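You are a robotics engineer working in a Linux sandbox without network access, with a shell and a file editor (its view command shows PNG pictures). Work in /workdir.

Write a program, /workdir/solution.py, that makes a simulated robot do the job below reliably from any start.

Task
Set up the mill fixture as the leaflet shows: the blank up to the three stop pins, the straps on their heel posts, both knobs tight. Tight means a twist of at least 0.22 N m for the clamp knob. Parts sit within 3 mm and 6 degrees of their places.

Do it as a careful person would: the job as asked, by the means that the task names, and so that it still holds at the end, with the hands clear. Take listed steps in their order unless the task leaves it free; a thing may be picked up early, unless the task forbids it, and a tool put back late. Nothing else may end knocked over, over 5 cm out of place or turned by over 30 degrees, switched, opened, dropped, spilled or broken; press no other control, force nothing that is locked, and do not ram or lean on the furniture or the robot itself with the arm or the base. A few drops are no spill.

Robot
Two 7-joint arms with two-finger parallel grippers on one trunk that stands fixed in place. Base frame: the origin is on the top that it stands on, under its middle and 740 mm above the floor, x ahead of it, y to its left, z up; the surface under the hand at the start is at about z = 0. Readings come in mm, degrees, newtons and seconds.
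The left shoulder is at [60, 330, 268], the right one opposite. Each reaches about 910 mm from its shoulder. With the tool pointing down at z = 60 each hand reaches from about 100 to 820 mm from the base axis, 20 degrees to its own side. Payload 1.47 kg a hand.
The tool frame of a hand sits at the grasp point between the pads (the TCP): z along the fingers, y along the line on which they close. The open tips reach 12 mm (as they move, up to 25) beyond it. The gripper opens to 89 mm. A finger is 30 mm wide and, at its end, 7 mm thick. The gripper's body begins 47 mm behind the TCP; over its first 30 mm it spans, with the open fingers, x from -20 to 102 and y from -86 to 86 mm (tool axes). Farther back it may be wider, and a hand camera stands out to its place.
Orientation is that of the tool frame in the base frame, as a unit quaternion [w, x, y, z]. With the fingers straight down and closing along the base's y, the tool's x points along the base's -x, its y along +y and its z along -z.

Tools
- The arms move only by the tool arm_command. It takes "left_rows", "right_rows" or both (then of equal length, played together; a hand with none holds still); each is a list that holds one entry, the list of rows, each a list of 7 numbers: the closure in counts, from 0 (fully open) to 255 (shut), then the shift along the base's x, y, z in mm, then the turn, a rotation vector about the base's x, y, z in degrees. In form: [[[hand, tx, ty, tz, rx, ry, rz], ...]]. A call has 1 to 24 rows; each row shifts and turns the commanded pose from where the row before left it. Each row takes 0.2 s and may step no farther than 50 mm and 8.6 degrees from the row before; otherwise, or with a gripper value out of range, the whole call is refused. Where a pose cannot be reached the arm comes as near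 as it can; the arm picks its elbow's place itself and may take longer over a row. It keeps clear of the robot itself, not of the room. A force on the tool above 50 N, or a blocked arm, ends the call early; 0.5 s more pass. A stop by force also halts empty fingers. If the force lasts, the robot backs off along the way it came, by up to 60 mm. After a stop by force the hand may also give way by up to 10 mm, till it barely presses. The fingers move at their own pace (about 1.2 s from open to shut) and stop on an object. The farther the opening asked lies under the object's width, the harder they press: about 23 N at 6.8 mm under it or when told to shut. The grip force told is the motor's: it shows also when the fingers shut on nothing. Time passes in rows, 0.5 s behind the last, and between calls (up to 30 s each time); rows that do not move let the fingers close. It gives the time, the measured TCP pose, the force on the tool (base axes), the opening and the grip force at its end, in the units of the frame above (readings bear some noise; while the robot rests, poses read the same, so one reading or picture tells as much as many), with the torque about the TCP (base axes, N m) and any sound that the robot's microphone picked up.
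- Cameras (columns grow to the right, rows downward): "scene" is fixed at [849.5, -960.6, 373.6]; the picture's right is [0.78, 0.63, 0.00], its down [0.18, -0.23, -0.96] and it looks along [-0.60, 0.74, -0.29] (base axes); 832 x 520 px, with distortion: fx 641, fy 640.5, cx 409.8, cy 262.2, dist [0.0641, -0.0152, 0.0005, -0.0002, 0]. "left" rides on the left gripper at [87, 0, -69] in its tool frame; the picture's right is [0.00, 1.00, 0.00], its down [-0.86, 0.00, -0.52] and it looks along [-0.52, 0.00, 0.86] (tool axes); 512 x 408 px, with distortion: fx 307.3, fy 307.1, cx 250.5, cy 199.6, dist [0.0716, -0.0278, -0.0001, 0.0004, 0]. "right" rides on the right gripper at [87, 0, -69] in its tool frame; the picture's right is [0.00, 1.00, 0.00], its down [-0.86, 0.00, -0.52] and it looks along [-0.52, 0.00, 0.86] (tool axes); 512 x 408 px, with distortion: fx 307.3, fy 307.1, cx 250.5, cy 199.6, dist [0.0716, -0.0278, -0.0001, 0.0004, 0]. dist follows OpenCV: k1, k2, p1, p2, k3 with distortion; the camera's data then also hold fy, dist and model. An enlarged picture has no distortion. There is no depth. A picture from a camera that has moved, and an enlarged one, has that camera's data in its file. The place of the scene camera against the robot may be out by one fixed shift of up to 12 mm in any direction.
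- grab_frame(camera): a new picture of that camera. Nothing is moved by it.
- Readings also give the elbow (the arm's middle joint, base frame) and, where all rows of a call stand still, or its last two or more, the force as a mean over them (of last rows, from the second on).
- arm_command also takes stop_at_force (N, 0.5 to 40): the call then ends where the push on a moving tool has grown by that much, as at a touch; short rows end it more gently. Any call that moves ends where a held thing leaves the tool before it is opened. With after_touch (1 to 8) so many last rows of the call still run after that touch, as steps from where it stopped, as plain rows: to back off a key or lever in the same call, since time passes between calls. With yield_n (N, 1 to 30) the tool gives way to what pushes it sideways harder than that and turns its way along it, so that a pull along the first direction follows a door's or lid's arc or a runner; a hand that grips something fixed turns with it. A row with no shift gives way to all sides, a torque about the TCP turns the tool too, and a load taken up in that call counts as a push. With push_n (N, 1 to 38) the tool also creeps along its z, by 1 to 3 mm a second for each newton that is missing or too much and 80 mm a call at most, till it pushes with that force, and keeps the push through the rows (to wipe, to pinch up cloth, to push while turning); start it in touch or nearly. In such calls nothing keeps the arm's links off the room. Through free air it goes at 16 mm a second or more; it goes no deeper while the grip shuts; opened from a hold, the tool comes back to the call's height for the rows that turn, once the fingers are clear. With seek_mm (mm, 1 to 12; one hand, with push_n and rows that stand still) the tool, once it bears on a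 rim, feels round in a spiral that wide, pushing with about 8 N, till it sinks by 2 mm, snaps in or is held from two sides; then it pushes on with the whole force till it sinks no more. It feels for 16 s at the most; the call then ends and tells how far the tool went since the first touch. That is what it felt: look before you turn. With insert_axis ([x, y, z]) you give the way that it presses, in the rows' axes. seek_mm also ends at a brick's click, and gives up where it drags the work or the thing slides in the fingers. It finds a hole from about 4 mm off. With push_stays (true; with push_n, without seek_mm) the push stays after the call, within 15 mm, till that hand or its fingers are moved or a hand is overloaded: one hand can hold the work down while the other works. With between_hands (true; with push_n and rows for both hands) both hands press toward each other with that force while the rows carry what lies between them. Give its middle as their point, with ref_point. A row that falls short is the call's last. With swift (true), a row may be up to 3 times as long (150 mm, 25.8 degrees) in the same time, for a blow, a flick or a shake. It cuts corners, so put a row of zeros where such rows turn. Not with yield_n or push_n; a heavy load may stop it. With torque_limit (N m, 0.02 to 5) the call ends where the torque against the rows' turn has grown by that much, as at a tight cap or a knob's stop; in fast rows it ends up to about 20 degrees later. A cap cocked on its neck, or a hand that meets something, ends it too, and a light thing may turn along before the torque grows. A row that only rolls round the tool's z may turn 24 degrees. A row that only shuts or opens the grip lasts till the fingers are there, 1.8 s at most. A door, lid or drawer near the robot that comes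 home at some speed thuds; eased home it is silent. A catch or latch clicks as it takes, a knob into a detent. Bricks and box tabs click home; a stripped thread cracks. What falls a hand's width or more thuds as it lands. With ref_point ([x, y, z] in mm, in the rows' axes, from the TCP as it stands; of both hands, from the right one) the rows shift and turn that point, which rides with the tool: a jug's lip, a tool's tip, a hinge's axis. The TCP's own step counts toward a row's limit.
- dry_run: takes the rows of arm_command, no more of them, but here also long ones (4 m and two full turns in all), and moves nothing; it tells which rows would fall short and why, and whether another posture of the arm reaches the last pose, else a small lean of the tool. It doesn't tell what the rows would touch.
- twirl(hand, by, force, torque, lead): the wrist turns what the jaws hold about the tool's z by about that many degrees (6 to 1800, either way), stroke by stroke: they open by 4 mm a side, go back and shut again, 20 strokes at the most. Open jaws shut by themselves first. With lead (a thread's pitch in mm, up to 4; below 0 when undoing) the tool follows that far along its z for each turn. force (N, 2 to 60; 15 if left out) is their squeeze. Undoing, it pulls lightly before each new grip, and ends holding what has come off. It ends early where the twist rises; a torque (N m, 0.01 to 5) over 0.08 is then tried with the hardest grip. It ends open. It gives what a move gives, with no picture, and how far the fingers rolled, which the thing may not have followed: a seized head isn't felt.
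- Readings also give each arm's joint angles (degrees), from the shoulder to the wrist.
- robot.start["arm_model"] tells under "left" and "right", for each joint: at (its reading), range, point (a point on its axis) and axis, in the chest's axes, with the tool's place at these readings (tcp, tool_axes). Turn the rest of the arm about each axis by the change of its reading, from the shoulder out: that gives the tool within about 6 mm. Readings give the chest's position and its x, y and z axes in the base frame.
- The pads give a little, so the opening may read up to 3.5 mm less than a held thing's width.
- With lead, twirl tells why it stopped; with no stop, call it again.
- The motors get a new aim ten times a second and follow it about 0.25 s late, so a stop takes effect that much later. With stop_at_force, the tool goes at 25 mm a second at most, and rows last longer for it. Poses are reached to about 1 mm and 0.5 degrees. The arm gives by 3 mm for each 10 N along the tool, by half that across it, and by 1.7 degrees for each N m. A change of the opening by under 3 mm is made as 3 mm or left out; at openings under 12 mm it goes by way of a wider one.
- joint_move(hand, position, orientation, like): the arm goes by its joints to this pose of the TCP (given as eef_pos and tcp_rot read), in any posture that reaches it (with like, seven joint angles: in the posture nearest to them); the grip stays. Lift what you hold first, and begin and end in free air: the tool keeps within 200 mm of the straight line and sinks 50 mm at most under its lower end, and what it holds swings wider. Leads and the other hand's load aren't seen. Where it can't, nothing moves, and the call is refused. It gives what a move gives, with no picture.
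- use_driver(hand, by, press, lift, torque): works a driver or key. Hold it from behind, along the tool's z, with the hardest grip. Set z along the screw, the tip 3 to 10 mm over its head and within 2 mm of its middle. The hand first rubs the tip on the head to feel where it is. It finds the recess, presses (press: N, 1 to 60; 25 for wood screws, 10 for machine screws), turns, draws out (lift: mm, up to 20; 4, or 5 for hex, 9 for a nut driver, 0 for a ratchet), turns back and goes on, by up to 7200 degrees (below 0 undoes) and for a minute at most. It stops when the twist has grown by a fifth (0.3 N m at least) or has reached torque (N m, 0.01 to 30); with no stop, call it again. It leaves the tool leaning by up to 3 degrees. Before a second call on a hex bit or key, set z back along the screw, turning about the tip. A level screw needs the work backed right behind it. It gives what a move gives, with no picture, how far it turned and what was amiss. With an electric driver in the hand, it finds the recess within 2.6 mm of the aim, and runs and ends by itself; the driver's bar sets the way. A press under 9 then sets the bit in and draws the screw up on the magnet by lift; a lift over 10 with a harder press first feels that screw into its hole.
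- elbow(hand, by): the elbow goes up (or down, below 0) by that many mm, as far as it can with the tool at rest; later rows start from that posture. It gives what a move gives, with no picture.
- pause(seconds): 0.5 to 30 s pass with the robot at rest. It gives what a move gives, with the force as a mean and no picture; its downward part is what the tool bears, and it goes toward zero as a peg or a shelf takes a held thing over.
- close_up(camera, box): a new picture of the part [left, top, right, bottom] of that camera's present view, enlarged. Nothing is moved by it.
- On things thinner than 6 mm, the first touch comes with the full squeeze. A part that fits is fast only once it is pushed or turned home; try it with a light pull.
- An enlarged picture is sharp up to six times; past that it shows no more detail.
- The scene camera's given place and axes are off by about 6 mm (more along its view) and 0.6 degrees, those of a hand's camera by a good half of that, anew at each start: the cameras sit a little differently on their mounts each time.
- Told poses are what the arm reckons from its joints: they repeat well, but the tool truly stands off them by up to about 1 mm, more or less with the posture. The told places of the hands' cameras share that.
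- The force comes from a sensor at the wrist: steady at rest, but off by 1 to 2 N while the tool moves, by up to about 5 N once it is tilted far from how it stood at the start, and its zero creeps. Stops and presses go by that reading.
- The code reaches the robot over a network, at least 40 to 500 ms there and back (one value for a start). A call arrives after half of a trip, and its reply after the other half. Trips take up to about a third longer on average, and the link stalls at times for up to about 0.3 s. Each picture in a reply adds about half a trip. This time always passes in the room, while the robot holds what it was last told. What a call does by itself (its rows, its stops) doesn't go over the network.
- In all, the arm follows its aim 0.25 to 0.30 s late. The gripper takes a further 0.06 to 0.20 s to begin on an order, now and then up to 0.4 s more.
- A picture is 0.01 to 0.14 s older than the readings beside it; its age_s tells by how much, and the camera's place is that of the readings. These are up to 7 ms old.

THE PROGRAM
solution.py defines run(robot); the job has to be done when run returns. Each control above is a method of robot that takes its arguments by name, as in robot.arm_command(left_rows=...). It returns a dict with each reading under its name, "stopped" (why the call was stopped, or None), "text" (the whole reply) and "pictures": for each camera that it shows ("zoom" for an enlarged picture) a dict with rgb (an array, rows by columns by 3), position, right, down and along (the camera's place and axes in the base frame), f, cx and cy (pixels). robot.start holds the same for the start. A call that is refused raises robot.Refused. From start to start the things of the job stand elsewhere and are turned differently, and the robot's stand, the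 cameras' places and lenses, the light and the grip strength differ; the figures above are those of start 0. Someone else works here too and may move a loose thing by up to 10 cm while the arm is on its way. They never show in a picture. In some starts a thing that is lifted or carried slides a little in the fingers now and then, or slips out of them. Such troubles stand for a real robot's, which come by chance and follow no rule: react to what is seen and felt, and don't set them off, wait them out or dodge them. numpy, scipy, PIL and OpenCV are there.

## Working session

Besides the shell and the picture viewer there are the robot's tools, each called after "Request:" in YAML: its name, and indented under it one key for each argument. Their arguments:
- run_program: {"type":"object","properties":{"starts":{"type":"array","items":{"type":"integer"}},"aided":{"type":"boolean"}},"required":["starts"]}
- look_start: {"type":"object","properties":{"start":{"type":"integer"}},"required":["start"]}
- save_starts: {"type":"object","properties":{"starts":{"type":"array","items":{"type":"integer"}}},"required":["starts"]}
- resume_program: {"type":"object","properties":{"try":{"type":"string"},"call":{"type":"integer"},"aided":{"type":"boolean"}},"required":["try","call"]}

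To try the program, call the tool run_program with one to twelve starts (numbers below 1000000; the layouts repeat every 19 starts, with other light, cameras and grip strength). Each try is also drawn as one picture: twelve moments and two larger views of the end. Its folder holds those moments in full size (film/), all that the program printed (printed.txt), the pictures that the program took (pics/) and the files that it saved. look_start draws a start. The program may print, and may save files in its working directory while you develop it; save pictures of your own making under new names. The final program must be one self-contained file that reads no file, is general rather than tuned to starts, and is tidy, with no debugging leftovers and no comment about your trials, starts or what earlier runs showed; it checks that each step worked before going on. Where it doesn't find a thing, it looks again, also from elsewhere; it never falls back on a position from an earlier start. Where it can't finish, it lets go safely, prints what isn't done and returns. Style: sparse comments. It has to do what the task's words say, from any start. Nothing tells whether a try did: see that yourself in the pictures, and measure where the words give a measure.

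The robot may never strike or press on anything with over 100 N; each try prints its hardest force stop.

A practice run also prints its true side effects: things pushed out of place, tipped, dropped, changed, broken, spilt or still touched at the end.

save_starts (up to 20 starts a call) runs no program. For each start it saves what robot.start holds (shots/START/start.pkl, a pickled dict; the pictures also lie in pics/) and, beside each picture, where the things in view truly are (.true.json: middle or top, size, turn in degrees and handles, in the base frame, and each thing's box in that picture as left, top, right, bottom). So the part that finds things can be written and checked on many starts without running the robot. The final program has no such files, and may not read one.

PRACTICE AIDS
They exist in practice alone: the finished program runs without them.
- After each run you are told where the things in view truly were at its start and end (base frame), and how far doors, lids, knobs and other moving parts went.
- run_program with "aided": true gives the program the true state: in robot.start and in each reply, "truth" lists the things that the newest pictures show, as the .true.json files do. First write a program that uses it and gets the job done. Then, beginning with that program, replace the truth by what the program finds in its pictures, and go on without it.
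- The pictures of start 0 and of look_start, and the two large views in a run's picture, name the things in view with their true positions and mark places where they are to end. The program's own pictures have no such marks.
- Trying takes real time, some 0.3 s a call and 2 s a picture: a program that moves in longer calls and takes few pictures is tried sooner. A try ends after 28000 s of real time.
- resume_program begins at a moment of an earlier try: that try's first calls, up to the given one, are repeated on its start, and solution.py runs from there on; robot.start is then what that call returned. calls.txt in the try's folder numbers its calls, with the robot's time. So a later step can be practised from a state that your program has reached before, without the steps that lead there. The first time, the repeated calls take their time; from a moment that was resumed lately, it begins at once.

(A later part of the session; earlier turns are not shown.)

```bash
cd /workdir; ls; wc -l src/*.py dev/*.py; cat src/10_geometry.py src/20_robot.py
```

```text
dev
pics
runs
shots
solution.py
src
start0
tmp
  139 src/10_geometry.py
  154 src/20_robot.py
  145 src/25_shapes.py
  122 src/30_view.py
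   73 src/35_finding.py
  115 src/40_arm.py
  215 src/50_bench.py
  127 src/60_planning.py
   45 dev/dims.py
   41 dev/ex.py
   41 dev/hooks.py
   47 dev/kin.py
    3 dev/load.py
   28 dev/offline.py
 1295 total
"""Sets up the mill fixture: stop pins, blank, heel posts, straps, knobs, height puck."""
from collections import namedtuple
from itertools import product

import cv2
import numpy as np
from scipy import ndimage
from scipy.optimize import least_squares
from scipy.spatial.transform import Rotation

X, Y, Z = np.eye(3)


class Trouble(Exception):
    """A step did not work out."""


# ---------------------------------------------------------------- geometry (mm, degrees, 4x4 poses)

def turn(axis, degrees):
    return Rotation.from_rotvec(np.multiply.outer(np.radians(degrees), axis)).as_matrix()


def pose(position=(0, 0, 0), frame=None):
    T = np.eye(4)
    T[:3, 3] = position
    if frame is not None:
        T[:3, :3] = frame
    return T


def spin(axis, degrees):
    return pose(frame=turn(axis, degrees))


def flat(x, y, yaw=0.0, z=0.0):
    return pose((x, y, z), turn(Z, yaw))


def raised(T, height):
    return pose((0, 0, height)) @ T


def inverse(T):
    return np.linalg.inv(T)


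def apply(T, points):
    return np.asarray(points, float) @ T[:3, :3].T + T[:3, 3]


def heading(T):
    return np.degrees(np.arctan2(T[1, 0], T[0, 0]))


def rotvec(frame):
    return Rotation.from_matrix(frame).as_rotvec(degrees=True)


def twist(six):
    return pose(six[:3], Rotation.from_rotvec(six[3:6], degrees=True).as_matrix())


def norm(v, **options):
    return np.linalg.norm(v, axis=-1, **options)


def apart(a, b):
    return norm(a[:2, 3] - b[:2, 3])


def lattice(*axes):
    return np.stack(np.meshgrid(*axes, indexing="ij"), -1).reshape(-1, len(axes)).astype(float)


def disc(reach, step):
    """Level shifts of up to that reach."""
    line = np.arange(-(reach // step), reach // step + 1) * step
    shifts = lattice(line, line, [0])
    return shifts[norm(shifts) <= reach + step / 2]


class Solid:
    """A rectangle with round corners, drawn out along its z: a box or a cylinder."""

    def __init__(self, T, half, corner=0.0):
        self.T, self.half, self.corner = T, np.array(half, float), corner

    def at(self, T):
        return Solid(T @ self.T, self.half, self.corner)

    def distance(self, points):
        d = np.abs((points - self.T[:3, 3]) @ self.T[:3, :3]) - self.half
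        a, b, up = d[..., 0] + self.corner, d[..., 1] + self.corner, d[..., 2]
        side = np.hypot(np.maximum(a, 0), np.maximum(b, 0)) + np.minimum(np.maximum(a, b), 0) - self.corner
        return np.hypot(np.maximum(side, 0), np.maximum(up, 0)) + np.minimum(np.maximum(side, up), 0)

    def hides(self, points, eye, grow=0.0):
        """Which of the points it hides from the eye."""
        start = (points - self.T[:3, 3]) @ self.T[:3, :3]
        way = (eye - points) @ self.T[:3, :3] + 1e-9
        half = np.copysign(self.half + grow, way)
        first, last = ((-half - start) / way).max(-1), ((half - start) / way).min(-1)
        radius = norm(self.half[:2] - self.corner) + self.corner + grow
        square = np.sum(way[..., :2] ** 2, -1)
        middle = -np.sum(start[..., :2] * way[..., :2], -1) / square
        chord = np.sqrt(np.maximum(middle ** 2 + (radius ** 2 - np.sum(start[..., :2] ** 2, -1)) / square, 0))
        return np.maximum(np.maximum(first, middle - chord), 0) < np.minimum(np.minimum(last, middle + chord), 1)


def block(x0, x1, y0, y1, z0, z1):
    low, high = np.array([x0, y0, z0], float), np.array([x1, y1, z1], float)
    return Solid(pose((low + high) / 2), np.abs(high - low) / 2)


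def rod(a, b, radius):
    a, b = np.array(a, float), np.array(b, float)
    frame = Rotation.align_vectors([b - a], [Z])[0].as_matrix()
    return Solid(pose((a + b) / 2, frame), (radius, radius, norm(b - a) / 2), radius)


def pillar(radius, z0, z1, x=0.0, y=0.0):
    return Solid(pose((x, y, (z0 + z1) / 2)), (radius, radius, (z1 - z0) / 2), radius)


def hidden(solids, points, eye, grow=0.0):
    covered = np.zeros(points.shape[:-1], bool)
    for solid in solids:
        covered |= solid.hides(points, eye, grow)
    return covered


def nearest(solids, points):
    gap = np.full(points.shape[:-1], 1e3)
    for solid in solids:
        gap = np.minimum(gap, solid.distance(points))
    return gap


# ---------------------------------------------------------------- the robot's body

OPEN = 88.8
TABLE = block(-2000, 2000, -2000, 2000, -500, 0)
TRUNK = [rod((0, 0, 0), (0, 0, 45), 44), rod((0, 0, 45), (0, 0, 80), 40), block(-98, 58, -32, 32, 68, 108),
         rod((0, 0, 90), (-205, 0, 900), 22)]
LENS = pose((86.8, 0, -69.2), np.array([[0, 1, 0], [-0.8558, 0, -0.5173], [-0.5173, 0, 0.8558]]).T)


def tool_frame(yaw, tilt=0.0):
    """Fingers down; a positive tilt raises the camera's side."""
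    return turn(Z, yaw) @ turn(Y, 180.0 + tilt)


def fingertip(width):
    """How far the tips reach beyond the TCP at this opening."""
    return np.sqrt(55.0 ** 2 - (width / 2 - 8.9) ** 2) - 30.0


def finger_solids(width):
    tip, w = fingertip(width), width / 2
    return [block(-15, 15, s * w, s * (w + thick), tip - far, tip - near) for s in (-1, 1)
            for thick, near, far in ((6.5, 0, 21), (12, 21, 42), (38, 42, 100))]


def hand_balls(width):
    """Rows of x, y, z and radius that cover the hand, in the tool's frame."""
    tip, w = fingertip(width), width / 2
    across = np.linspace(-15, 15, 5)
    groups = [(lattice(across, (-w - 7, -w, w, w + 7), (tip, tip - 9)), 0),
              (lattice((-11, 0, 11), (-w - 6, w + 6), (tip - 22, tip - 32)), 6.5),
              (lattice((-8, 8), (-w - 12, w + 12), (tip - 46,)), 12),
              (lattice((0,), (-w - 24, w + 24), (tip - 64,)), 23),
              (lattice((0,), (-26, 0, 26), (-76,)), 31),
              (lattice((0,), (-14, 14), (-110, -145, -180)), 45),
              (lattice((-46,), (0,), (-100, -120)), 26),
              (lattice((96,), (0,), (-84,)), 26), (lattice((62,), (0,), (-108,)), 18)]
    return np.vstack([np.c_[points, np.full(len(points), radius)] for points, radius in groups])


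class Chain:
    """Kinematics of one arm, for many postures at once."""

    def __init__(self, model, chest):
        self.at = np.array(model["at"], float)
        self.low, self.high = np.array(model["range"], float).T
        self.points = np.array(model["point"], float) + chest
        self.axes = np.array(model["axis"], float) / norm(model["axis"], keepdims=True)
        self.tcp = np.array(model["tcp"], float) + chest
        self.frame = Rotation.from_matrix(np.array(model["tool_axes"], float).T).as_matrix()
        self.shoulder = self.points[0]
        foot = self.shoulder * (1, 1, 0)
        self.column = [rod(foot, foot + 14 * Z, 66), rod(foot, foot + 200 * Z, 50),
                       rod(foot + 190 * Z, foot + 320 * Z, 66),
                       block(-95, 0, -25, 25, 0, 65).at(pose(foot))]

    def forward(self, q):
        q = np.atleast_2d(q)
        T = np.tile(np.eye(4), (len(q), 1, 1))
        R, t = T[:, :3, :3].copy(), np.zeros((len(q), 3))
        points, axes = np.empty((2, len(q), 7, 3))
        for j in range(7):
            axes[:, j], points[:, j] = R @ self.axes[j], R @ self.points[j] + t
            R = R @ turn(self.axes[j], q[:, j] - self.at[j])
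            t = points[:, j] - R @ self.points[j]
        T[:, :3, :3], T[:, :3, 3] = R @ self.frame, R @ self.tcp + t
        return T, points, axes

    def solve(self, goals, q, steps=25):
        """Joint angles near q for each goal, and which of them reach it well inside the joints' ranges."""
        q = np.array(q, float)
        weight = np.array([1, 1, 0.3, 1, 1, 1, 1])
        for _ in range(steps):
            T, points, axes = self.forward(q)
            miss = np.c_[(goals[:, :3, 3] - T[:, :3, 3]) / 300,
                         np.radians(rotvec(goals[:, :3, :3] @ T[:, :3, :3].transpose(0, 2, 1)))]
            Jt = np.concatenate([np.cross(axes, T[:, None, :3, 3] - points) / 300, axes], 2) * weight[:, None]
            step = (Jt @ np.linalg.solve(Jt.transpose(0, 2, 1) @ Jt + 5e-4 * np.eye(6), miss[..., None]))[..., 0]
            q += np.degrees(step * weight * np.minimum(1, 0.5 / (np.abs(step).max(1, keepdims=True) + 1e-9)))
            q[:, 6] = (q[:, 6] + 180) % 360 - 180
            q[:, :6] = np.clip(q[:, :6], self.low[:6], self.high[:6])
        inside = ((q > self.low + 7) & (q < self.high - 7)).all(1) & (q[:, 3] > 38)
        return q, inside & (norm(miss) < 2e-3)

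    def postures(self, goals):
        """All postures found for the goals: the goal's index and the joint angles."""
        wrist = goals[:, :3, 3] - 247 * goals[:, :3, 2] - self.shoulder
        bearing = np.degrees(np.arctan2(wrist[:, 1], wrist[:, 0])) * self.axes[0, 2]
        near = np.flatnonzero(norm(wrist[:, :2]) < 330)
        index = [np.flatnonzero(norm(wrist) < 730), near, near]
        seeds = [(0, 10, 0, 115, 0, 60, 0), (-25, -10, 0, 150, 120, -30, 0), (25, -10, 0, 150, -120, -30, 0)]
        q = np.vstack([np.add(seed, np.outer(bearing[i], np.eye(7)[0])) for seed, i in zip(seeds, index)])
        index = np.concatenate(index)
        if not len(index):
            return index, q
        q, reached = self.solve(goals[index], q)
        return index[reached], q[reached]

    def bones(self, q):
        """The links as lines with a radius: upper arm, elbow, forearm, wrist."""
        T, points, axes = self.forward(q)
        elbow, wrist = points[:, 3], points[:, 5]
        bend = wrist + axes[:, 4] * np.sum((elbow - wrist) * axes[:, 4], 1, keepdims=True) * 0.75
        neck = T[:, :3, 3] - 245 * T[:, :3, 2]
        return T, [(points[:, 1], elbow, 62), (elbow - 35 * axes[:, 3], elbow + 35 * axes[:, 3], 62),
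                   (elbow, bend, 58), (bend, wrist, 50),
                   (wrist - 25 * axes[:, 5], wrist + 25 * axes[:, 5], 46), (neck, neck + 40 * T[:, :3, 2], 46)]

    def solids(self, q):
        T, bones = self.bones(q)
        links = [Solid(s.T, s.half + (0, 0, 30), s.corner) for s in (rod(a[0], b[0], r) for a, b, r in bones)]
        return self.column + links + [block(-62, 116, -88, 88, -200, 25).at(T[0])]

    def clearance(self, q, balls, solids):
        """Least gap of each posture to the solids and to the arm itself."""
        T, bones = self.bones(q)
        hand = np.einsum("nij,kj->nki", T[:, :3, :3], balls[:, :3]) + T[:, None, :3, 3]
        gap = (nearest(solids + self.column, hand) - balls[:, 3]).min(1)
        for k, (a, b, radius) in enumerate(bones):
            line = a[:, None] + np.linspace(0, 1, 6 if k in (0, 3) else 2)[:, None] * (b - a)[:, None]
            gap = np.minimum(gap, nearest(solids + self.column * (k > 3), line).min(1) - radius)
            if k in (0, 3):
                along = np.einsum("nki,ni->nk", hand - a[:, None], b - a) / norm(b - a, keepdims=True) ** 2
                own = norm(hand - a[:, None] - np.clip(along, 0, 1)[..., None] * (b - a)[:, None]) - balls[:, 3]
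                gap = np.minimum(gap, own[:, balls[:, 2] > (-200 if k == 0 else -130)].min(1) - radius + 10)
        return gap

    def route(self, start, goal, balls, solids, margin=18.0):
        """Postures to pass on the way to the goal, or None."""
        ends = self.clearance(np.array([start, goal]), balls, solids)
        margin = min(margin, ends.min() - 1.5)

        def free(a, b, count):
            q = a[:, None] + np.linspace(0, 1, count)[:, None] * (b - a)[:, None]
            return self.clearance(q.reshape(-1, 7), balls, solids).reshape(len(a), -1).min(1) > margin

        if free(start[None], goal[None], 50)[0]:
            return [goal]
        random = np.random.default_rng(0)
        lift = np.array([0, -1, 0, -0.4, 0, 0.6, 0])
        for shares, spread in product(((0.5,), (0.1, 0.9)), (4, 12, 30, 50)):
            vias = start + np.multiply.outer(shares, goal - start) + lift * random.uniform(0, 2 * spread, (60, 1, 1))
            vias = np.clip(vias + random.normal(0, spread, vias.shape), self.low + 8, self.high - 8)
            vias[..., 3] = np.maximum(vias[..., 3], 45)
            paths = np.concatenate([np.tile(start, (60, 1, 1)), vias, np.tile(goal, (60, 1, 1))], 1)
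            paths = paths[np.argsort(norm(np.diff(paths, axis=1)[..., :6]).sum(1))]
            for leg in range(len(shares) + 1):
                paths = paths[free(paths[:, leg], paths[:, leg + 1], 10)] if len(paths) else paths
            for path in paths[:6]:
                if free(path[:-1], path[1:], 40).all():
                    return list(path[1:])
        return None
```

```bash
cd /workdir; cat src/25_shapes.py src/30_view.py
```

```text
# ---------------------------------------------------------------- the things of the job

def circle(radius=0.0, x=0.0, y=0.0, lobes=0.0):
    """An outline: points and outward normals."""
    angles = np.arange(0, 360, 4.0)
    normals = turn(Z, angles) @ X
    points = normals * (radius + lobes * np.cos(np.radians(5 * angles)))[:, None] + (x, y, 0)
    if lobes:
        normals = np.cross(np.roll(points, -1, 0) - np.roll(points, 1, 0), Z)
    return points, normals / norm(normals, keepdims=True)


def oblong(length, width, corner):
    ends = np.array([(1, 1, 0), (-1, 1, 0), (-1, -1, 0), (1, -1, 0)]) * (length / 2 - corner, width / 2 - corner, 0)
    points, normals = [], []
    for k in range(4):
        side = np.linspace(ends[k], ends[(k + 1) % 4], 40)[1:-1]
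        normals.append(turn(Z, 90 * k + np.r_[0:91:15, np.full(38, 90)]) @ X)
        points.append(np.vstack([np.tile(ends[k], (7, 1)), side]) + corner * normals[-1])
    return np.vstack(points), np.vstack(normals)


class Shape:
    """Solids that fill a thing, and its skins: an outline each, with its growth and height at every edge."""

    def __init__(self, solids, skins):
        self.solids = solids
        self.skins = [(points + np.array(levels)[:, :1, None] * normals + np.array(levels)[:, 1:, None] * Z, normals)
                      for (points, normals), *levels in skins]
        self.points = np.vstack([rings.reshape(-1, 3) for rings, _ in self.skins])
        self.middle = self.points[:, 2].max() / 2 * Z
        self.radius = norm(self.points - self.middle).max()

    def at(self, T):
        return [solid.at(T) for solid in self.solids]

    def edges(self, T, view, count, screens=()):
        """About that many points on the edges that the view shows, in its own frame, and their normals there."""
        eye = apply(inverse(T), view.eye)
        pieces = []
        for rings, normals in self.skins:
            pieces += [(ring, (np.roll(ring, -1, 0) - np.roll(ring, 1, 0)) / 2) for ring in rings]
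            for lower, upper in zip(rings, rings[1:]):
                facing = np.sum(np.cross(np.cross(Z, normals), upper - lower) * (eye - lower), 1)
                for k in np.flatnonzero((facing > 0) != (np.roll(facing, 1) > 0)):
                    k -= abs(facing[k - 1]) < abs(facing[k])
                    if upper[k, 2] - lower[k, 2] > 2:
                        pieces.append((np.linspace(lower[k], upper[k], 30), np.tile((upper[k] - lower[k]) / 30, (30, 1))))
        points, steps = (np.vstack(column) for column in zip(*pieces))
        pixels = view.project(apply(T, points))
        along = view.project(apply(T, points + steps)) - pixels
        seen = view.holds(pixels) & ~hidden(self.solids, points, eye, -0.12)
        points, along = points[seen], along[seen]
        length = np.cumsum(norm(along))
        keep = np.unique(np.searchsorted(length, (np.arange(count) + 0.5) / count * length[-1])) if len(length) else []
        points, along = points[keep], along[keep]
        seen = ~hidden([*view.fingers, *screens], apply(T, points), view.eye, -0.3)
        return points[seen], (along / norm(along, keepdims=True))[seen, ::-1] * (1, -1)


DECK = 20.0
PIN_HOLES = [(-47.3, 0.0), (-22.0, 27.3), (22.0, 27.3)]
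POST_HOLES = [(-91.0, 0.0), (91.0, 0.0)]
STUDS = [(-64.0, 0.0), (64.0, 0.0)]
STUD_TOP = 66.0
POCKET = (36.0, -42.0)

PLATE = Shape([block(-120, 120, -60, 60, 0, DECK)] + [pillar(3.9, DECK, STUD_TOP, *at) for at in STUDS],
              [(oblong(240, 120, 3), (0, 0), (0, DECK))]
              + [(circle(r, *at), (0, DECK + 0.15)) for r, at in product((5.3, 8.15), PIN_HOLES)]
              + [(circle(r, *at), (0, DECK + 0.15)) for r, at in product((6.3, 10.1), POST_HOLES)]
              + [(circle(r, *POCKET), (0, DECK + 0.15)) for r in (13.45, 16)]
              + [(circle(6.9, *at), (0, DECK + 0.15)) for at in product((-106, 106), (-46, 46))]
              + [(circle(0, *at), (3.9, DECK + 2), (3.9, STUD_TOP - 1.2), (2.7, STUD_TOP)) for at in STUDS])
PIN = Shape([pillar(3.9, 0, 13), pillar(7, 13, 30), pillar(6, 30, 31)],
            [(circle(), (3.9, 1), (3.9, 13), (7, 13), (7, 30), (6, 31))])
POST = Shape([pillar(4.9, 0, 13), pillar(9, 13, 37.4), pillar(3.5, 37.4, 44.8), pillar(2.3, 44.8, 46)],
             [(circle(), (4.9, 1), (4.9, 13), (9, 13), (9, 37.4), (3.5, 38), (3.5, 44.8), (2.3, 46))])
BLANK = Shape([block(-40, 40, -20, 20, 0, 25)], [(oblong(80, 40, 0.6), (0, 0), (0, 25))])
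STRAP = Shape([Solid(pose(5 * Z), (36, 12, 5), 3)],
              [(oblong(72, 24, 3), (0, 0.3), (0, 10)), (circle(4.6, -2), (0, 10)), (circle(4.1, 25), (0, 10))])
KNOB = Shape([pillar(9, 0, 11), pillar(14, 11, 22)] + [pillar(5.5, 11, 22, *at) for at in circle(13.2)[0][::18, :2]],
             [(circle(), (9, 0.5), (9, 11)), (circle(16.4, lobes=2.33), (0, 11), (0, 22.1), (-1, 23)),
              (circle(4.35), (0, 23))])
PUCK = Shape([pillar(12, 0, 35), pillar(9, 35, 38)], [(circle(), (12, 1), (12, 35), (9, 38))])
RACK = Shape([block(-100, 100, -30, 30, 0, 22)], [(oblong(200, 60, 2), (0, 0), (0, 22))])
RACK_HOLES = [(x, 0.0) for x in range(-80, 81, 40)]
SHEET = Shape([block(-210, 210, -151, 151, -8, 0)], [(oblong(420, 302, 0.1), (0, 0))])
LEAN = pose(1.5 * Z) @ spin(X, 60) @ pose(151 * Y)
EASEL = block(-210, 210, 110, 195, 0, 170)


def rests(shape, *ways):
    """The poses that a shape lies in on a level top: each way is a frame and the step of its yaws."""
    poses = []
    for frame, yaws in ways:
        middle, lowest = frame @ shape.middle, 0.0 if frame is UP else (shape.points @ frame[2]).min()
        poses += [spin(Z, yaw) @ pose((-middle[0], -middle[1], -lowest), frame) for yaw in yaws]
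    return poses


UP, OVER, LYING, ON_EDGE = np.eye(3), turn(X, 180), turn(Y, 90), turn(X, 90)
ROUND = range(0, 360, 10)

# tint, spot: its colour against the wood's and the size of that patch; shank: how deep it stands in a hole;
# turns: the yaws that leave it alike; waist: the height that it is taken at; pinches: axis and width of each grip
Kind = namedtuple("Kind", "name count shape tint spot shank rests turns waist pinches")
ANY = range(0, 360, 15)
KINDS = [
    Kind("rack", 1, RACK, (-0.25, -0.25), 22, 0, rests(RACK, (UP, range(0, 180, 3))), [0], 0, []),
    Kind("knob", 2, KNOB, (-0.67, -0.95), 10, 0,
         rests(KNOB, (UP, range(0, 72, 8)), (OVER, range(0, 72, 8)), (turn(Y, -90), ROUND)),
         range(0, 360, 72), 18, [(Y, 35.6)]),
    Kind("strap", 2, STRAP, (1.0, -0.36), 12, 0, rests(STRAP, (UP, range(0, 360, 5)), (ON_EDGE, range(0, 360, 5))),
         [0], 5, [(Y, 24), (Z, 10), (X, 72)]),
    Kind("puck", 1, PUCK, (0.33, 0.5), 8, 0, rests(PUCK, (UP, [0]), (LYING, ROUND)), ANY, 27, [(Y, 24)]),
    Kind("blank", 1, BLANK, (0.3, -0.04), 15, 0, rests(BLANK, (UP, range(0, 180, 4)), (ON_EDGE, range(0, 180, 4))),
         [0, 180], 12.5, [(Y, 40), (Z, 25), (X, 80)]),
    Kind("post", 2, POST, (-0.43, 0.19), 6, 13, rests(POST, (UP, [0]), (LYING, ROUND)), ANY, 27, [(Y, 18)]),
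    Kind("pin", 3, PIN, (0.33, -0.05), 4.5, 13, rests(PIN, (UP, [0]), (OVER, [0]), (LYING, ROUND)), ANY, 24, [(Y, 14)])]
KIND = {kind.name: kind for kind in KINDS}

# T: the part's pose on the plate; entry: how far above that it may first touch
Seat = namedtuple("Seat", "name kind T entry")
SEATS = [Seat(f"stop pin {n}", KIND["pin"], flat(*at, z=DECK - 13), 13) for n, at in enumerate(PIN_HOLES, 1)]
SEATS += [Seat("blank", KIND["blank"], flat(0, 0, z=DECK), 0)]
SEATS += [Seat(f"heel post {n}", KIND["post"], flat(*at, z=DECK - 13), 13) for n, at in enumerate(POST_HOLES, 1)]
SEATS += [Seat(f"strap {n}", KIND["strap"], flat(u, 0, yaw, DECK + 25), 21) for n, u, yaw in ((1, -66, 180), (2, 66, 0))]
SEATS += [Seat(f"knob {n}", KIND["knob"], flat(*at, z=DECK + 35), 11) for n, at in enumerate(STUDS[::-1], 1)]
SEATS += [Seat("height puck", KIND["puck"], flat(*POCKET, z=DECK - 8), 8)]


class Part:
    def __init__(self, kind, T):
        self.kind, self.T, self.seat = kind, T, None

    @property
    def middle(self):
        return apply(self.T, self.kind.shape.middle)

    @property
    def solids(self):
        return self.kind.shape.at(self.T)


# ---------------------------------------------------------------- pictures

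class View:
    """An enlarged picture of a hand camera, with the camera's pose and the fingers that hide part of it."""

    def __init__(self, picture, lens_error, width):
        self.rgb = np.asarray(picture["rgb"], np.float32)
        self.f, self.centre = picture["f"], np.array([picture["cx"], picture["cy"]])
        self.size = np.array(self.rgb.shape[1::-1])
        self.told = pose(picture["position"], np.array([picture[k] for k in ("right", "down", "along")]).T)
        self.tool = self.told @ inverse(LENS)
        self.fingers = [s.at(self.tool) for s in finger_solids(width)]
        self.T = self.told @ twist(lens_error)
        self.eye = self.T[:3, 3]
        self.log = np.log(self.rgb + 20)
        smooth = cv2.GaussianBlur(self.log, (0, 0), 0.9)
        self.slopes = [cv2.Scharr(smooth, -1, *order, scale=1 / 32) for order in ((1, 0), (0, 1))]

    def pixels(self, local):
        return self.centre + self.f * local[..., :2] / np.maximum(local[..., 2:], 1.0)

    def project(self, points):
        return self.pixels((np.asarray(points, float) - self.eye) @ self.T[:3, :3])

    def ground(self, pixels, z):
        """Where the pixels' rays meet the level z."""
        rays = np.c_[(np.reshape(pixels, (-1, 2)) - self.centre) / self.f, np.ones(np.size(pixels) // 2)]
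        rays = rays @ self.T[:3, :3].T
        return self.eye + rays * (z - self.eye[2]) / np.minimum(rays[:, 2:], -1e-3)

    def holds(self, pixels, border=2):
        return ((pixels > border) & (pixels < self.size - 1 - border)).all(-1)

    def scale(self, point):
        """Pixels per mm at a point."""
        return self.f / max(np.dot(point - self.eye, self.T[:3, 2]), 1.0)

    def lines(self, blur):
        """Direction (as a doubled angle) and sureness of the sharp edges, spread over about that many pixels."""
        across, down = self.slopes
        field = np.dstack([(across ** 2 - down ** 2).mean(2), 2 * (across * down).mean(2)])
        field /= (across ** 2 + down ** 2).mean(2)[..., None] + FAINT ** 2
        return (cv2.GaussianBlur(field, (0, 0), blur) - cv2.GaussianBlur(field, (0, 0), 2 * blur + 4)) * np.hypot(1.3, 0.6 * blur)

    def crossings(self, pixels, normals, reach):
        """Offset and sureness of the edges met within reach along each normal."""
        offsets = np.arange(-reach - 1, reach + 1.1, 0.75)
        across, down = (sample(slope, pixels[:, None] + offsets[:, None] * normals[:, None]) for slope in self.slopes)
        rise = norm(across * normals[:, :1, None] + down * normals[:, 1:, None]) / np.sqrt(3)
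        steep = (across ** 2 + down ** 2).mean(2)
        before, here, after = rise[:, :-2], rise[:, 1:-1], rise[:, 2:]
        peak = (here > before) & (here >= after)
        shift = peak * 0.375 * (after - before) / np.maximum(2 * here - before - after, 1e-9)
        return offsets[1:-1] + shift, peak * (here ** 2 / (steep[:, 1:-1] + FAINT ** 2)) ** 2


FAINT = 0.012


def sample(image, pixels):
    """The image's values at pixel places of any shape."""
    places = np.asarray(pixels, np.float32).reshape(-1, 2)
    rows = len(places) // 1024 + 1
    values = cv2.remap(image, np.resize(places, (rows, 1024, 2)), None, cv2.INTER_LINEAR)
    return values.reshape(-1, *image.shape[2:])[:len(places)].reshape(*np.shape(pixels)[:-1], *image.shape[2:])


def match(view, shape, poses, shifts, blur, screens=(), count=90):
    """Tries each pose with each shift; gives score and pose of each one's best, the best first."""
    field = view.lines(max(blur * view.scale(poses[0][:3, 3]), 0.6)).astype(np.float32)
    moves = (shifts @ view.T[:3, :3]).astype(np.float32)
    found = []
    for T in poses:
        points, normals = shape.edges(T, view, count, screens)
        if len(points) > count / 4:
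            local = apply(inverse(view.T) @ T, points).astype(np.float32) + moves[:, None]
            doubled = np.c_[normals[:, 0] ** 2 - normals[:, 1] ** 2, 2 * normals.prod(1)]
            scores = sample(field, view.pixels(local)).reshape(len(moves), -1) @ doubled.ravel()
            found.append((scores.max() / np.sqrt(count * len(points)), pose(shifts[scores.argmax()]) @ T))
    return sorted(found, key=lambda entry: -entry[0])


def align(views, shape, place, freedom, reach, screens=(), count=200):
    """Fits the numbers x, each about as free as told, so that place(x, view) lies on the edges in the views.

    Gives x and the share of the shape's edges that were found."""
    freedom = np.array(freedom, float)
    x = np.zeros(len(freedom))
    for spread in (reach, reach / 3, 0):
        rows = []
        for view in views:
            T = place(x, view)
            points, normals = shape.edges(T, view, count, screens)
            pixels = view.project(apply(T, points))
            moved = [view.project(apply(place(x + step, view), points)) - pixels for step in np.diag(freedom / 100)]
            wide = max(spread * view.scale(apply(T, shape.middle)), 1.6)
            rows.append((100 * np.einsum("kni,ni->nk", moved, normals), *view.crossings(pixels, normals, 2 * wide), wide))
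        if sum(len(row[0]) for row in rows) < count / 6:
            return x, 0.0
        step = np.zeros(len(x))
        for narrow in np.geomspace(1, 0.4, 8):
            A, b = np.eye(len(x)), -x / np.maximum(freedom, 1e-9)
            for slope, offsets, sure, wide in rows:
                weights = sure * np.exp(-0.5 * ((offsets - (slope @ step)[:, None]) / (wide * narrow)) ** 2)
                weights /= (weights.sum(1, keepdims=True) + 0.15) * (wide * narrow) ** 2
                A += slope.T @ (slope * weights.sum(1, keepdims=True))
                b += slope.T @ (weights * offsets).sum(1)
            step = np.linalg.solve(A, b)
        x += step * freedom
    hits = [(sure * np.exp(-0.5 * ((offsets - (slope @ step)[:, None]) / 1.3) ** 4)).max(1)
            for slope, offsets, sure, _ in rows]
    return x, np.concatenate(hits).mean()


def settle(views, shape, T, freedom=(5, 5, 0, 0, 0, 5), reach=2.0, screens=(), axes=np.eye(3)):
    """The pose near T that fits the views, free to shift along and turn about the axes, and how well it fits."""
    pivot = pose(apply(T, shape.middle), axes)
    rest = inverse(pivot) @ T
    x, quality = align(views, shape, lambda x, view: pivot @ twist(x) @ rest, freedom, reach, screens)
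    return pivot @ twist(x) @ rest, quality
```

```bash
cd /workdir; cat src/35_finding.py src/40_arm.py
```

```text
def find_plate(view):
    """The plate's pose from a wide picture, or None."""
    cells = lattice(np.arange(-100, 900, 8), np.arange(-700, 700, 8), [DECK]).reshape(125, 175, 3)
    pixels = view.project(cells)
    seen = view.holds(pixels) & ~hidden(view.fingers, cells, view.eye, 4)
    light = sample(view.rgb.max(2), pixels)
    dark = ndimage.uniform_filter((seen & (light < 0.55 * np.median(light[seen]))).astype(float), 13)
    for _ in range(4):
        at = cells[np.unravel_index(dark.argmax(), dark.shape)]
        dark[norm(cells - at) < 130] = 0
        found = match(view, PLATE, [flat(*at[:2], yaw) for yaw in range(0, 360, 4)], disc(80, 4), 2.5, count=120)
        if found and found[0][0] > 0.45:
            T, quality = settle([view], PLATE, found[0][1], (5, 5, 3, 0.3, 0.3, 5), 4)
            if quality > 0.7:
                return flat(*T[:2, 3], heading(T))
    return None


def find_leaflet(view, plate):
    """The pose of the leaflet's lower edge, behind the plate, or None."""
    poses = [plate @ flat(0, 180, yaw) @ LEAN for yaw in range(-24, 25, 2)]
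    found = match(view, SHEET, poses, disc(230, 5), 4, count=120)
    if found and found[0][0] > 0.3:
        T, quality = settle([view], SHEET, found[0][1], (10, 10, 3, 0.3, 0.3, 2), 8)
        if quality > 0.8:
            T = T @ inverse(LEAN)
            return flat(*T[:2, 3], heading(T))
    return None


def freedom(kind, T):
    """How a part that rests at T may be out: along the top, and in yaw unless that makes no difference."""
    return 3, 3, 0, 0, 0, 0 if len(kind.turns) > 12 and abs(T[2, 2]) > 0.9 else 4


def chroma(rgb):
    red, green, blue = np.moveaxis(np.log(rgb + 4), -1, 0)
    return np.stack([blue - red, 2 * green - red - blue], -1)


def likeness(tints, tint):
    """About 1 where the colours stand off the wood's as that tint does, and 0 for wood and other colours."""
    along, aside = tints @ tint / np.dot(tint, tint), tints @ (tint[1], -tint[0]) / np.dot(tint, tint)
    return np.clip(np.minimum(along, np.maximum(2.8 - along, 0)) - np.maximum(np.abs(aside) - 0.25, 0), 0, 1)


def tints(view, known):
    """The colours of every second pixel against the wood's, nil for known things; and the wood's own."""
    ground = view.ground(lattice(*[np.arange(0, side, 2) for side in view.size[::-1]])[:, ::-1], 0)
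    mask = hidden(known, ground, view.eye, 3) | hidden(view.fingers, ground, view.eye, 1.5)
    colours = chroma(cv2.GaussianBlur(view.rgb, (0, 0), 1.2)[::2, ::2])
    mask = mask.reshape(colours.shape[:2])
    wood = np.median(colours if mask.all() else colours[~mask], 0).reshape(-1, 2)[0]
    return (colours - wood) * ~mask[..., None], wood


def spots(view, kind, colours):
    """The points at which patches of a kind's colour and size lie, the plainest first."""
    alike = likeness(colours, kind.tint)
    size = kind.spot * view.f / view.eye[2] / 2
    patch = ndimage.gaussian_filter(alike, size) - ndimage.gaussian_filter(alike, 3 * size)
    peaks = np.argwhere((patch == ndimage.maximum_filter(patch, int(4 * size) + 1)) & (patch > 0.12))
    return list(view.ground(2.0 * peaks[np.argsort(-patch[tuple(peaks.T)]), ::-1], kind.shape.middle[2]))


def coloured(view, kind, T, wood):
    """Whether a fair share of the part at T has its kind's colour."""
    inside = kind.shape.middle + np.multiply.outer((0.5, 0.8), kind.shape.points[::7] - kind.shape.middle)
    pixels = view.project(apply(T, inside.reshape(-1, 3)))
    colours = chroma(sample(cv2.GaussianBlur(view.rgb, (0, 0), 2.5), pixels)) - wood
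    return np.percentile(likeness(colours, kind.tint) * view.holds(pixels), 88) > 0.45


# ---------------------------------------------------------------- moving and looking

PARK = np.array([0.0, -50, 0, 120, 0, 110, 0])


class Arm:
    """One arm with its gripper and camera. Poses are those that its camera reckons with."""

    def __init__(self, robot, side):
        self.robot, self.side = robot, side
        self.chain = Chain(robot.start["arm_model"][side], np.array(robot.start["chest position"], float))
        self.outward = np.sign(self.chain.shoulder[1] * self.chain.axes[0, 2])
        self.lens_error = np.zeros(6)
        self.offset = np.zeros(3)
        self.wood = np.zeros(2)
        self.opening = OPEN
        self.read(robot.start)
        self.aim = self.told

    def read(self, reply):
        self.reply = reply
        value = {key[len(self.side) + 1:]: v for key, v in reply.items() if key.startswith(self.side + "_")}
        self.told = pose(value["eef_pos"], Rotation.from_quat(np.roll(value["tcp_rot"], -1)).as_matrix())
        self.joints = np.array(value["joint angles"], float)
        self.width = value["gripper_width"]
        self.force = np.array(value.get("mean force", value["wrist_force"]), float)
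        self.moment = np.array(value["moment"], float)

    @property
    def tool(self):
        return pose(self.offset) @ self.told

    def effort(self, q):
        return np.abs(q - self.joints) @ (1, 1, 1, 1, 0.7, 0.7, 0.2)

    def rest(self, seconds=0.5):
        self.read(self.robot.pause(seconds=seconds))

    def travel(self, goal, solids, load=()):
        """Goes by the joints round the solids; tells whether it got there."""
        if np.abs(goal - self.joints).max() < 1:
            return True
        balls = np.vstack([hand_balls(self.width), *load])
        path = self.chain.route(self.joints, goal, balls, solids)
        if path is None:
            return False
        for start, end in zip([self.joints] + path, path):
            pieces = int(np.abs(end - start)[:6].max() // 50) + 1
            for q in np.linspace(start, end, pieces + 1)[1:]:
                T = self.chain.forward(q)[0][0]
                try:
                    self.read(self.robot.joint_move(
                        hand=self.side, position=T[:3, 3].tolist(), like=q.tolist(),
                        orientation=np.roll(Rotation.from_matrix(T[:3, :3]).as_quat(), 1).tolist()))
                except self.robot.Refused:
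                    return False
                self.aim = self.told if self.reply["stopped"] else T
                if self.reply["stopped"]:
                    return False
        return True

    def rows(self, goal, step=40.0, still=0):
        shift = goal[:3, 3] - self.offset - self.aim[:3, 3]
        swing = rotvec(goal[:3, :3] @ self.aim[:3, :3].T)
        count = int(max(np.ceil(norm(shift) / step), np.ceil(norm(swing) / 8.4), 1))
        closure = float(np.clip((OPEN - self.opening) / 0.3495, 0, 255))
        return [[closure, *(shift / count).tolist(), *(swing / count).tolist()]] * count + [[closure] + [0.0] * 6] * still

    def can_move(self, goal):
        reply = self.robot.dry_run(**{self.side + "_rows": [self.rows(goal)[:24]]})
        return "fall short" not in reply["text"]

    def move(self, goal, step=40.0, still=0, **options):
        """Goes straight to the goal; tells whether nothing stopped it."""
        rows = self.rows(goal, step, still)
        self.aim = pose(-self.offset) @ goal
        for k in range(0, len(rows), 24):
            self.read(self.robot.arm_command(**{self.side + "_rows": [rows[k:k + 24]]}, **options))
            if self.reply["stopped"] or "out of reach" in self.reply["text"]:
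                self.aim = self.told
                return False
        return True

    def shift(self, vector, **options):
        return self.move(pose(self.offset + vector) @ self.aim, **options)

    def hone(self, goal):
        """Goes straight to the goal and takes out what the motors leave over."""
        if not self.move(goal, still=2):
            return False
        for _ in range(3):
            miss, swing = goal[:3, 3] - self.tool[:3, 3], goal[:3, :3] @ self.told[:3, :3].T
            if norm(miss) > 0.2 or norm(rotvec(swing)) > 0.3:
                self.move(pose(self.aim[:3, 3] + self.offset + miss, swing @ self.aim[:3, :3]), still=2)
        return norm(goal[:3, 3] - self.tool[:3, 3]) < 1.5

    def grip(self, opening):
        self.opening = float(np.clip(opening, 0, OPEN))
        self.shift(np.zeros(3))

    def look(self, points=None, box=(0, 0, 512, 408)):
        """An enlarged picture of the points, or of a box of the camera's view."""
        if points is not None:
            local = apply(inverse(self.tool @ LENS @ twist(self.lens_error)), points)
            ray = local[:, :2] / np.maximum(local[:, 2:], 20)
            pixels = 307.2 * ray * (1 + 0.06 * np.minimum(norm(ray, keepdims=True), 1) ** 2) + (250.5, 199.6)
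            half = np.array([256, 204]) * np.clip((np.ptp(pixels, axis=0) / (512, 408)).max(), 1 / 6, 1)
            middle = np.clip((pixels.min(0) + pixels.max(0)) / 2, half, (512, 408) - half)
            box = np.r_[middle - half, middle + half]
        reply = self.robot.close_up(camera=self.side, box=[int(round(edge)) for edge in box])
        view = View(reply["pictures"]["zoom"], self.lens_error, self.width)
        self.offset = view.tool[:3, 3] - self.told[:3, 3]
        return view
```

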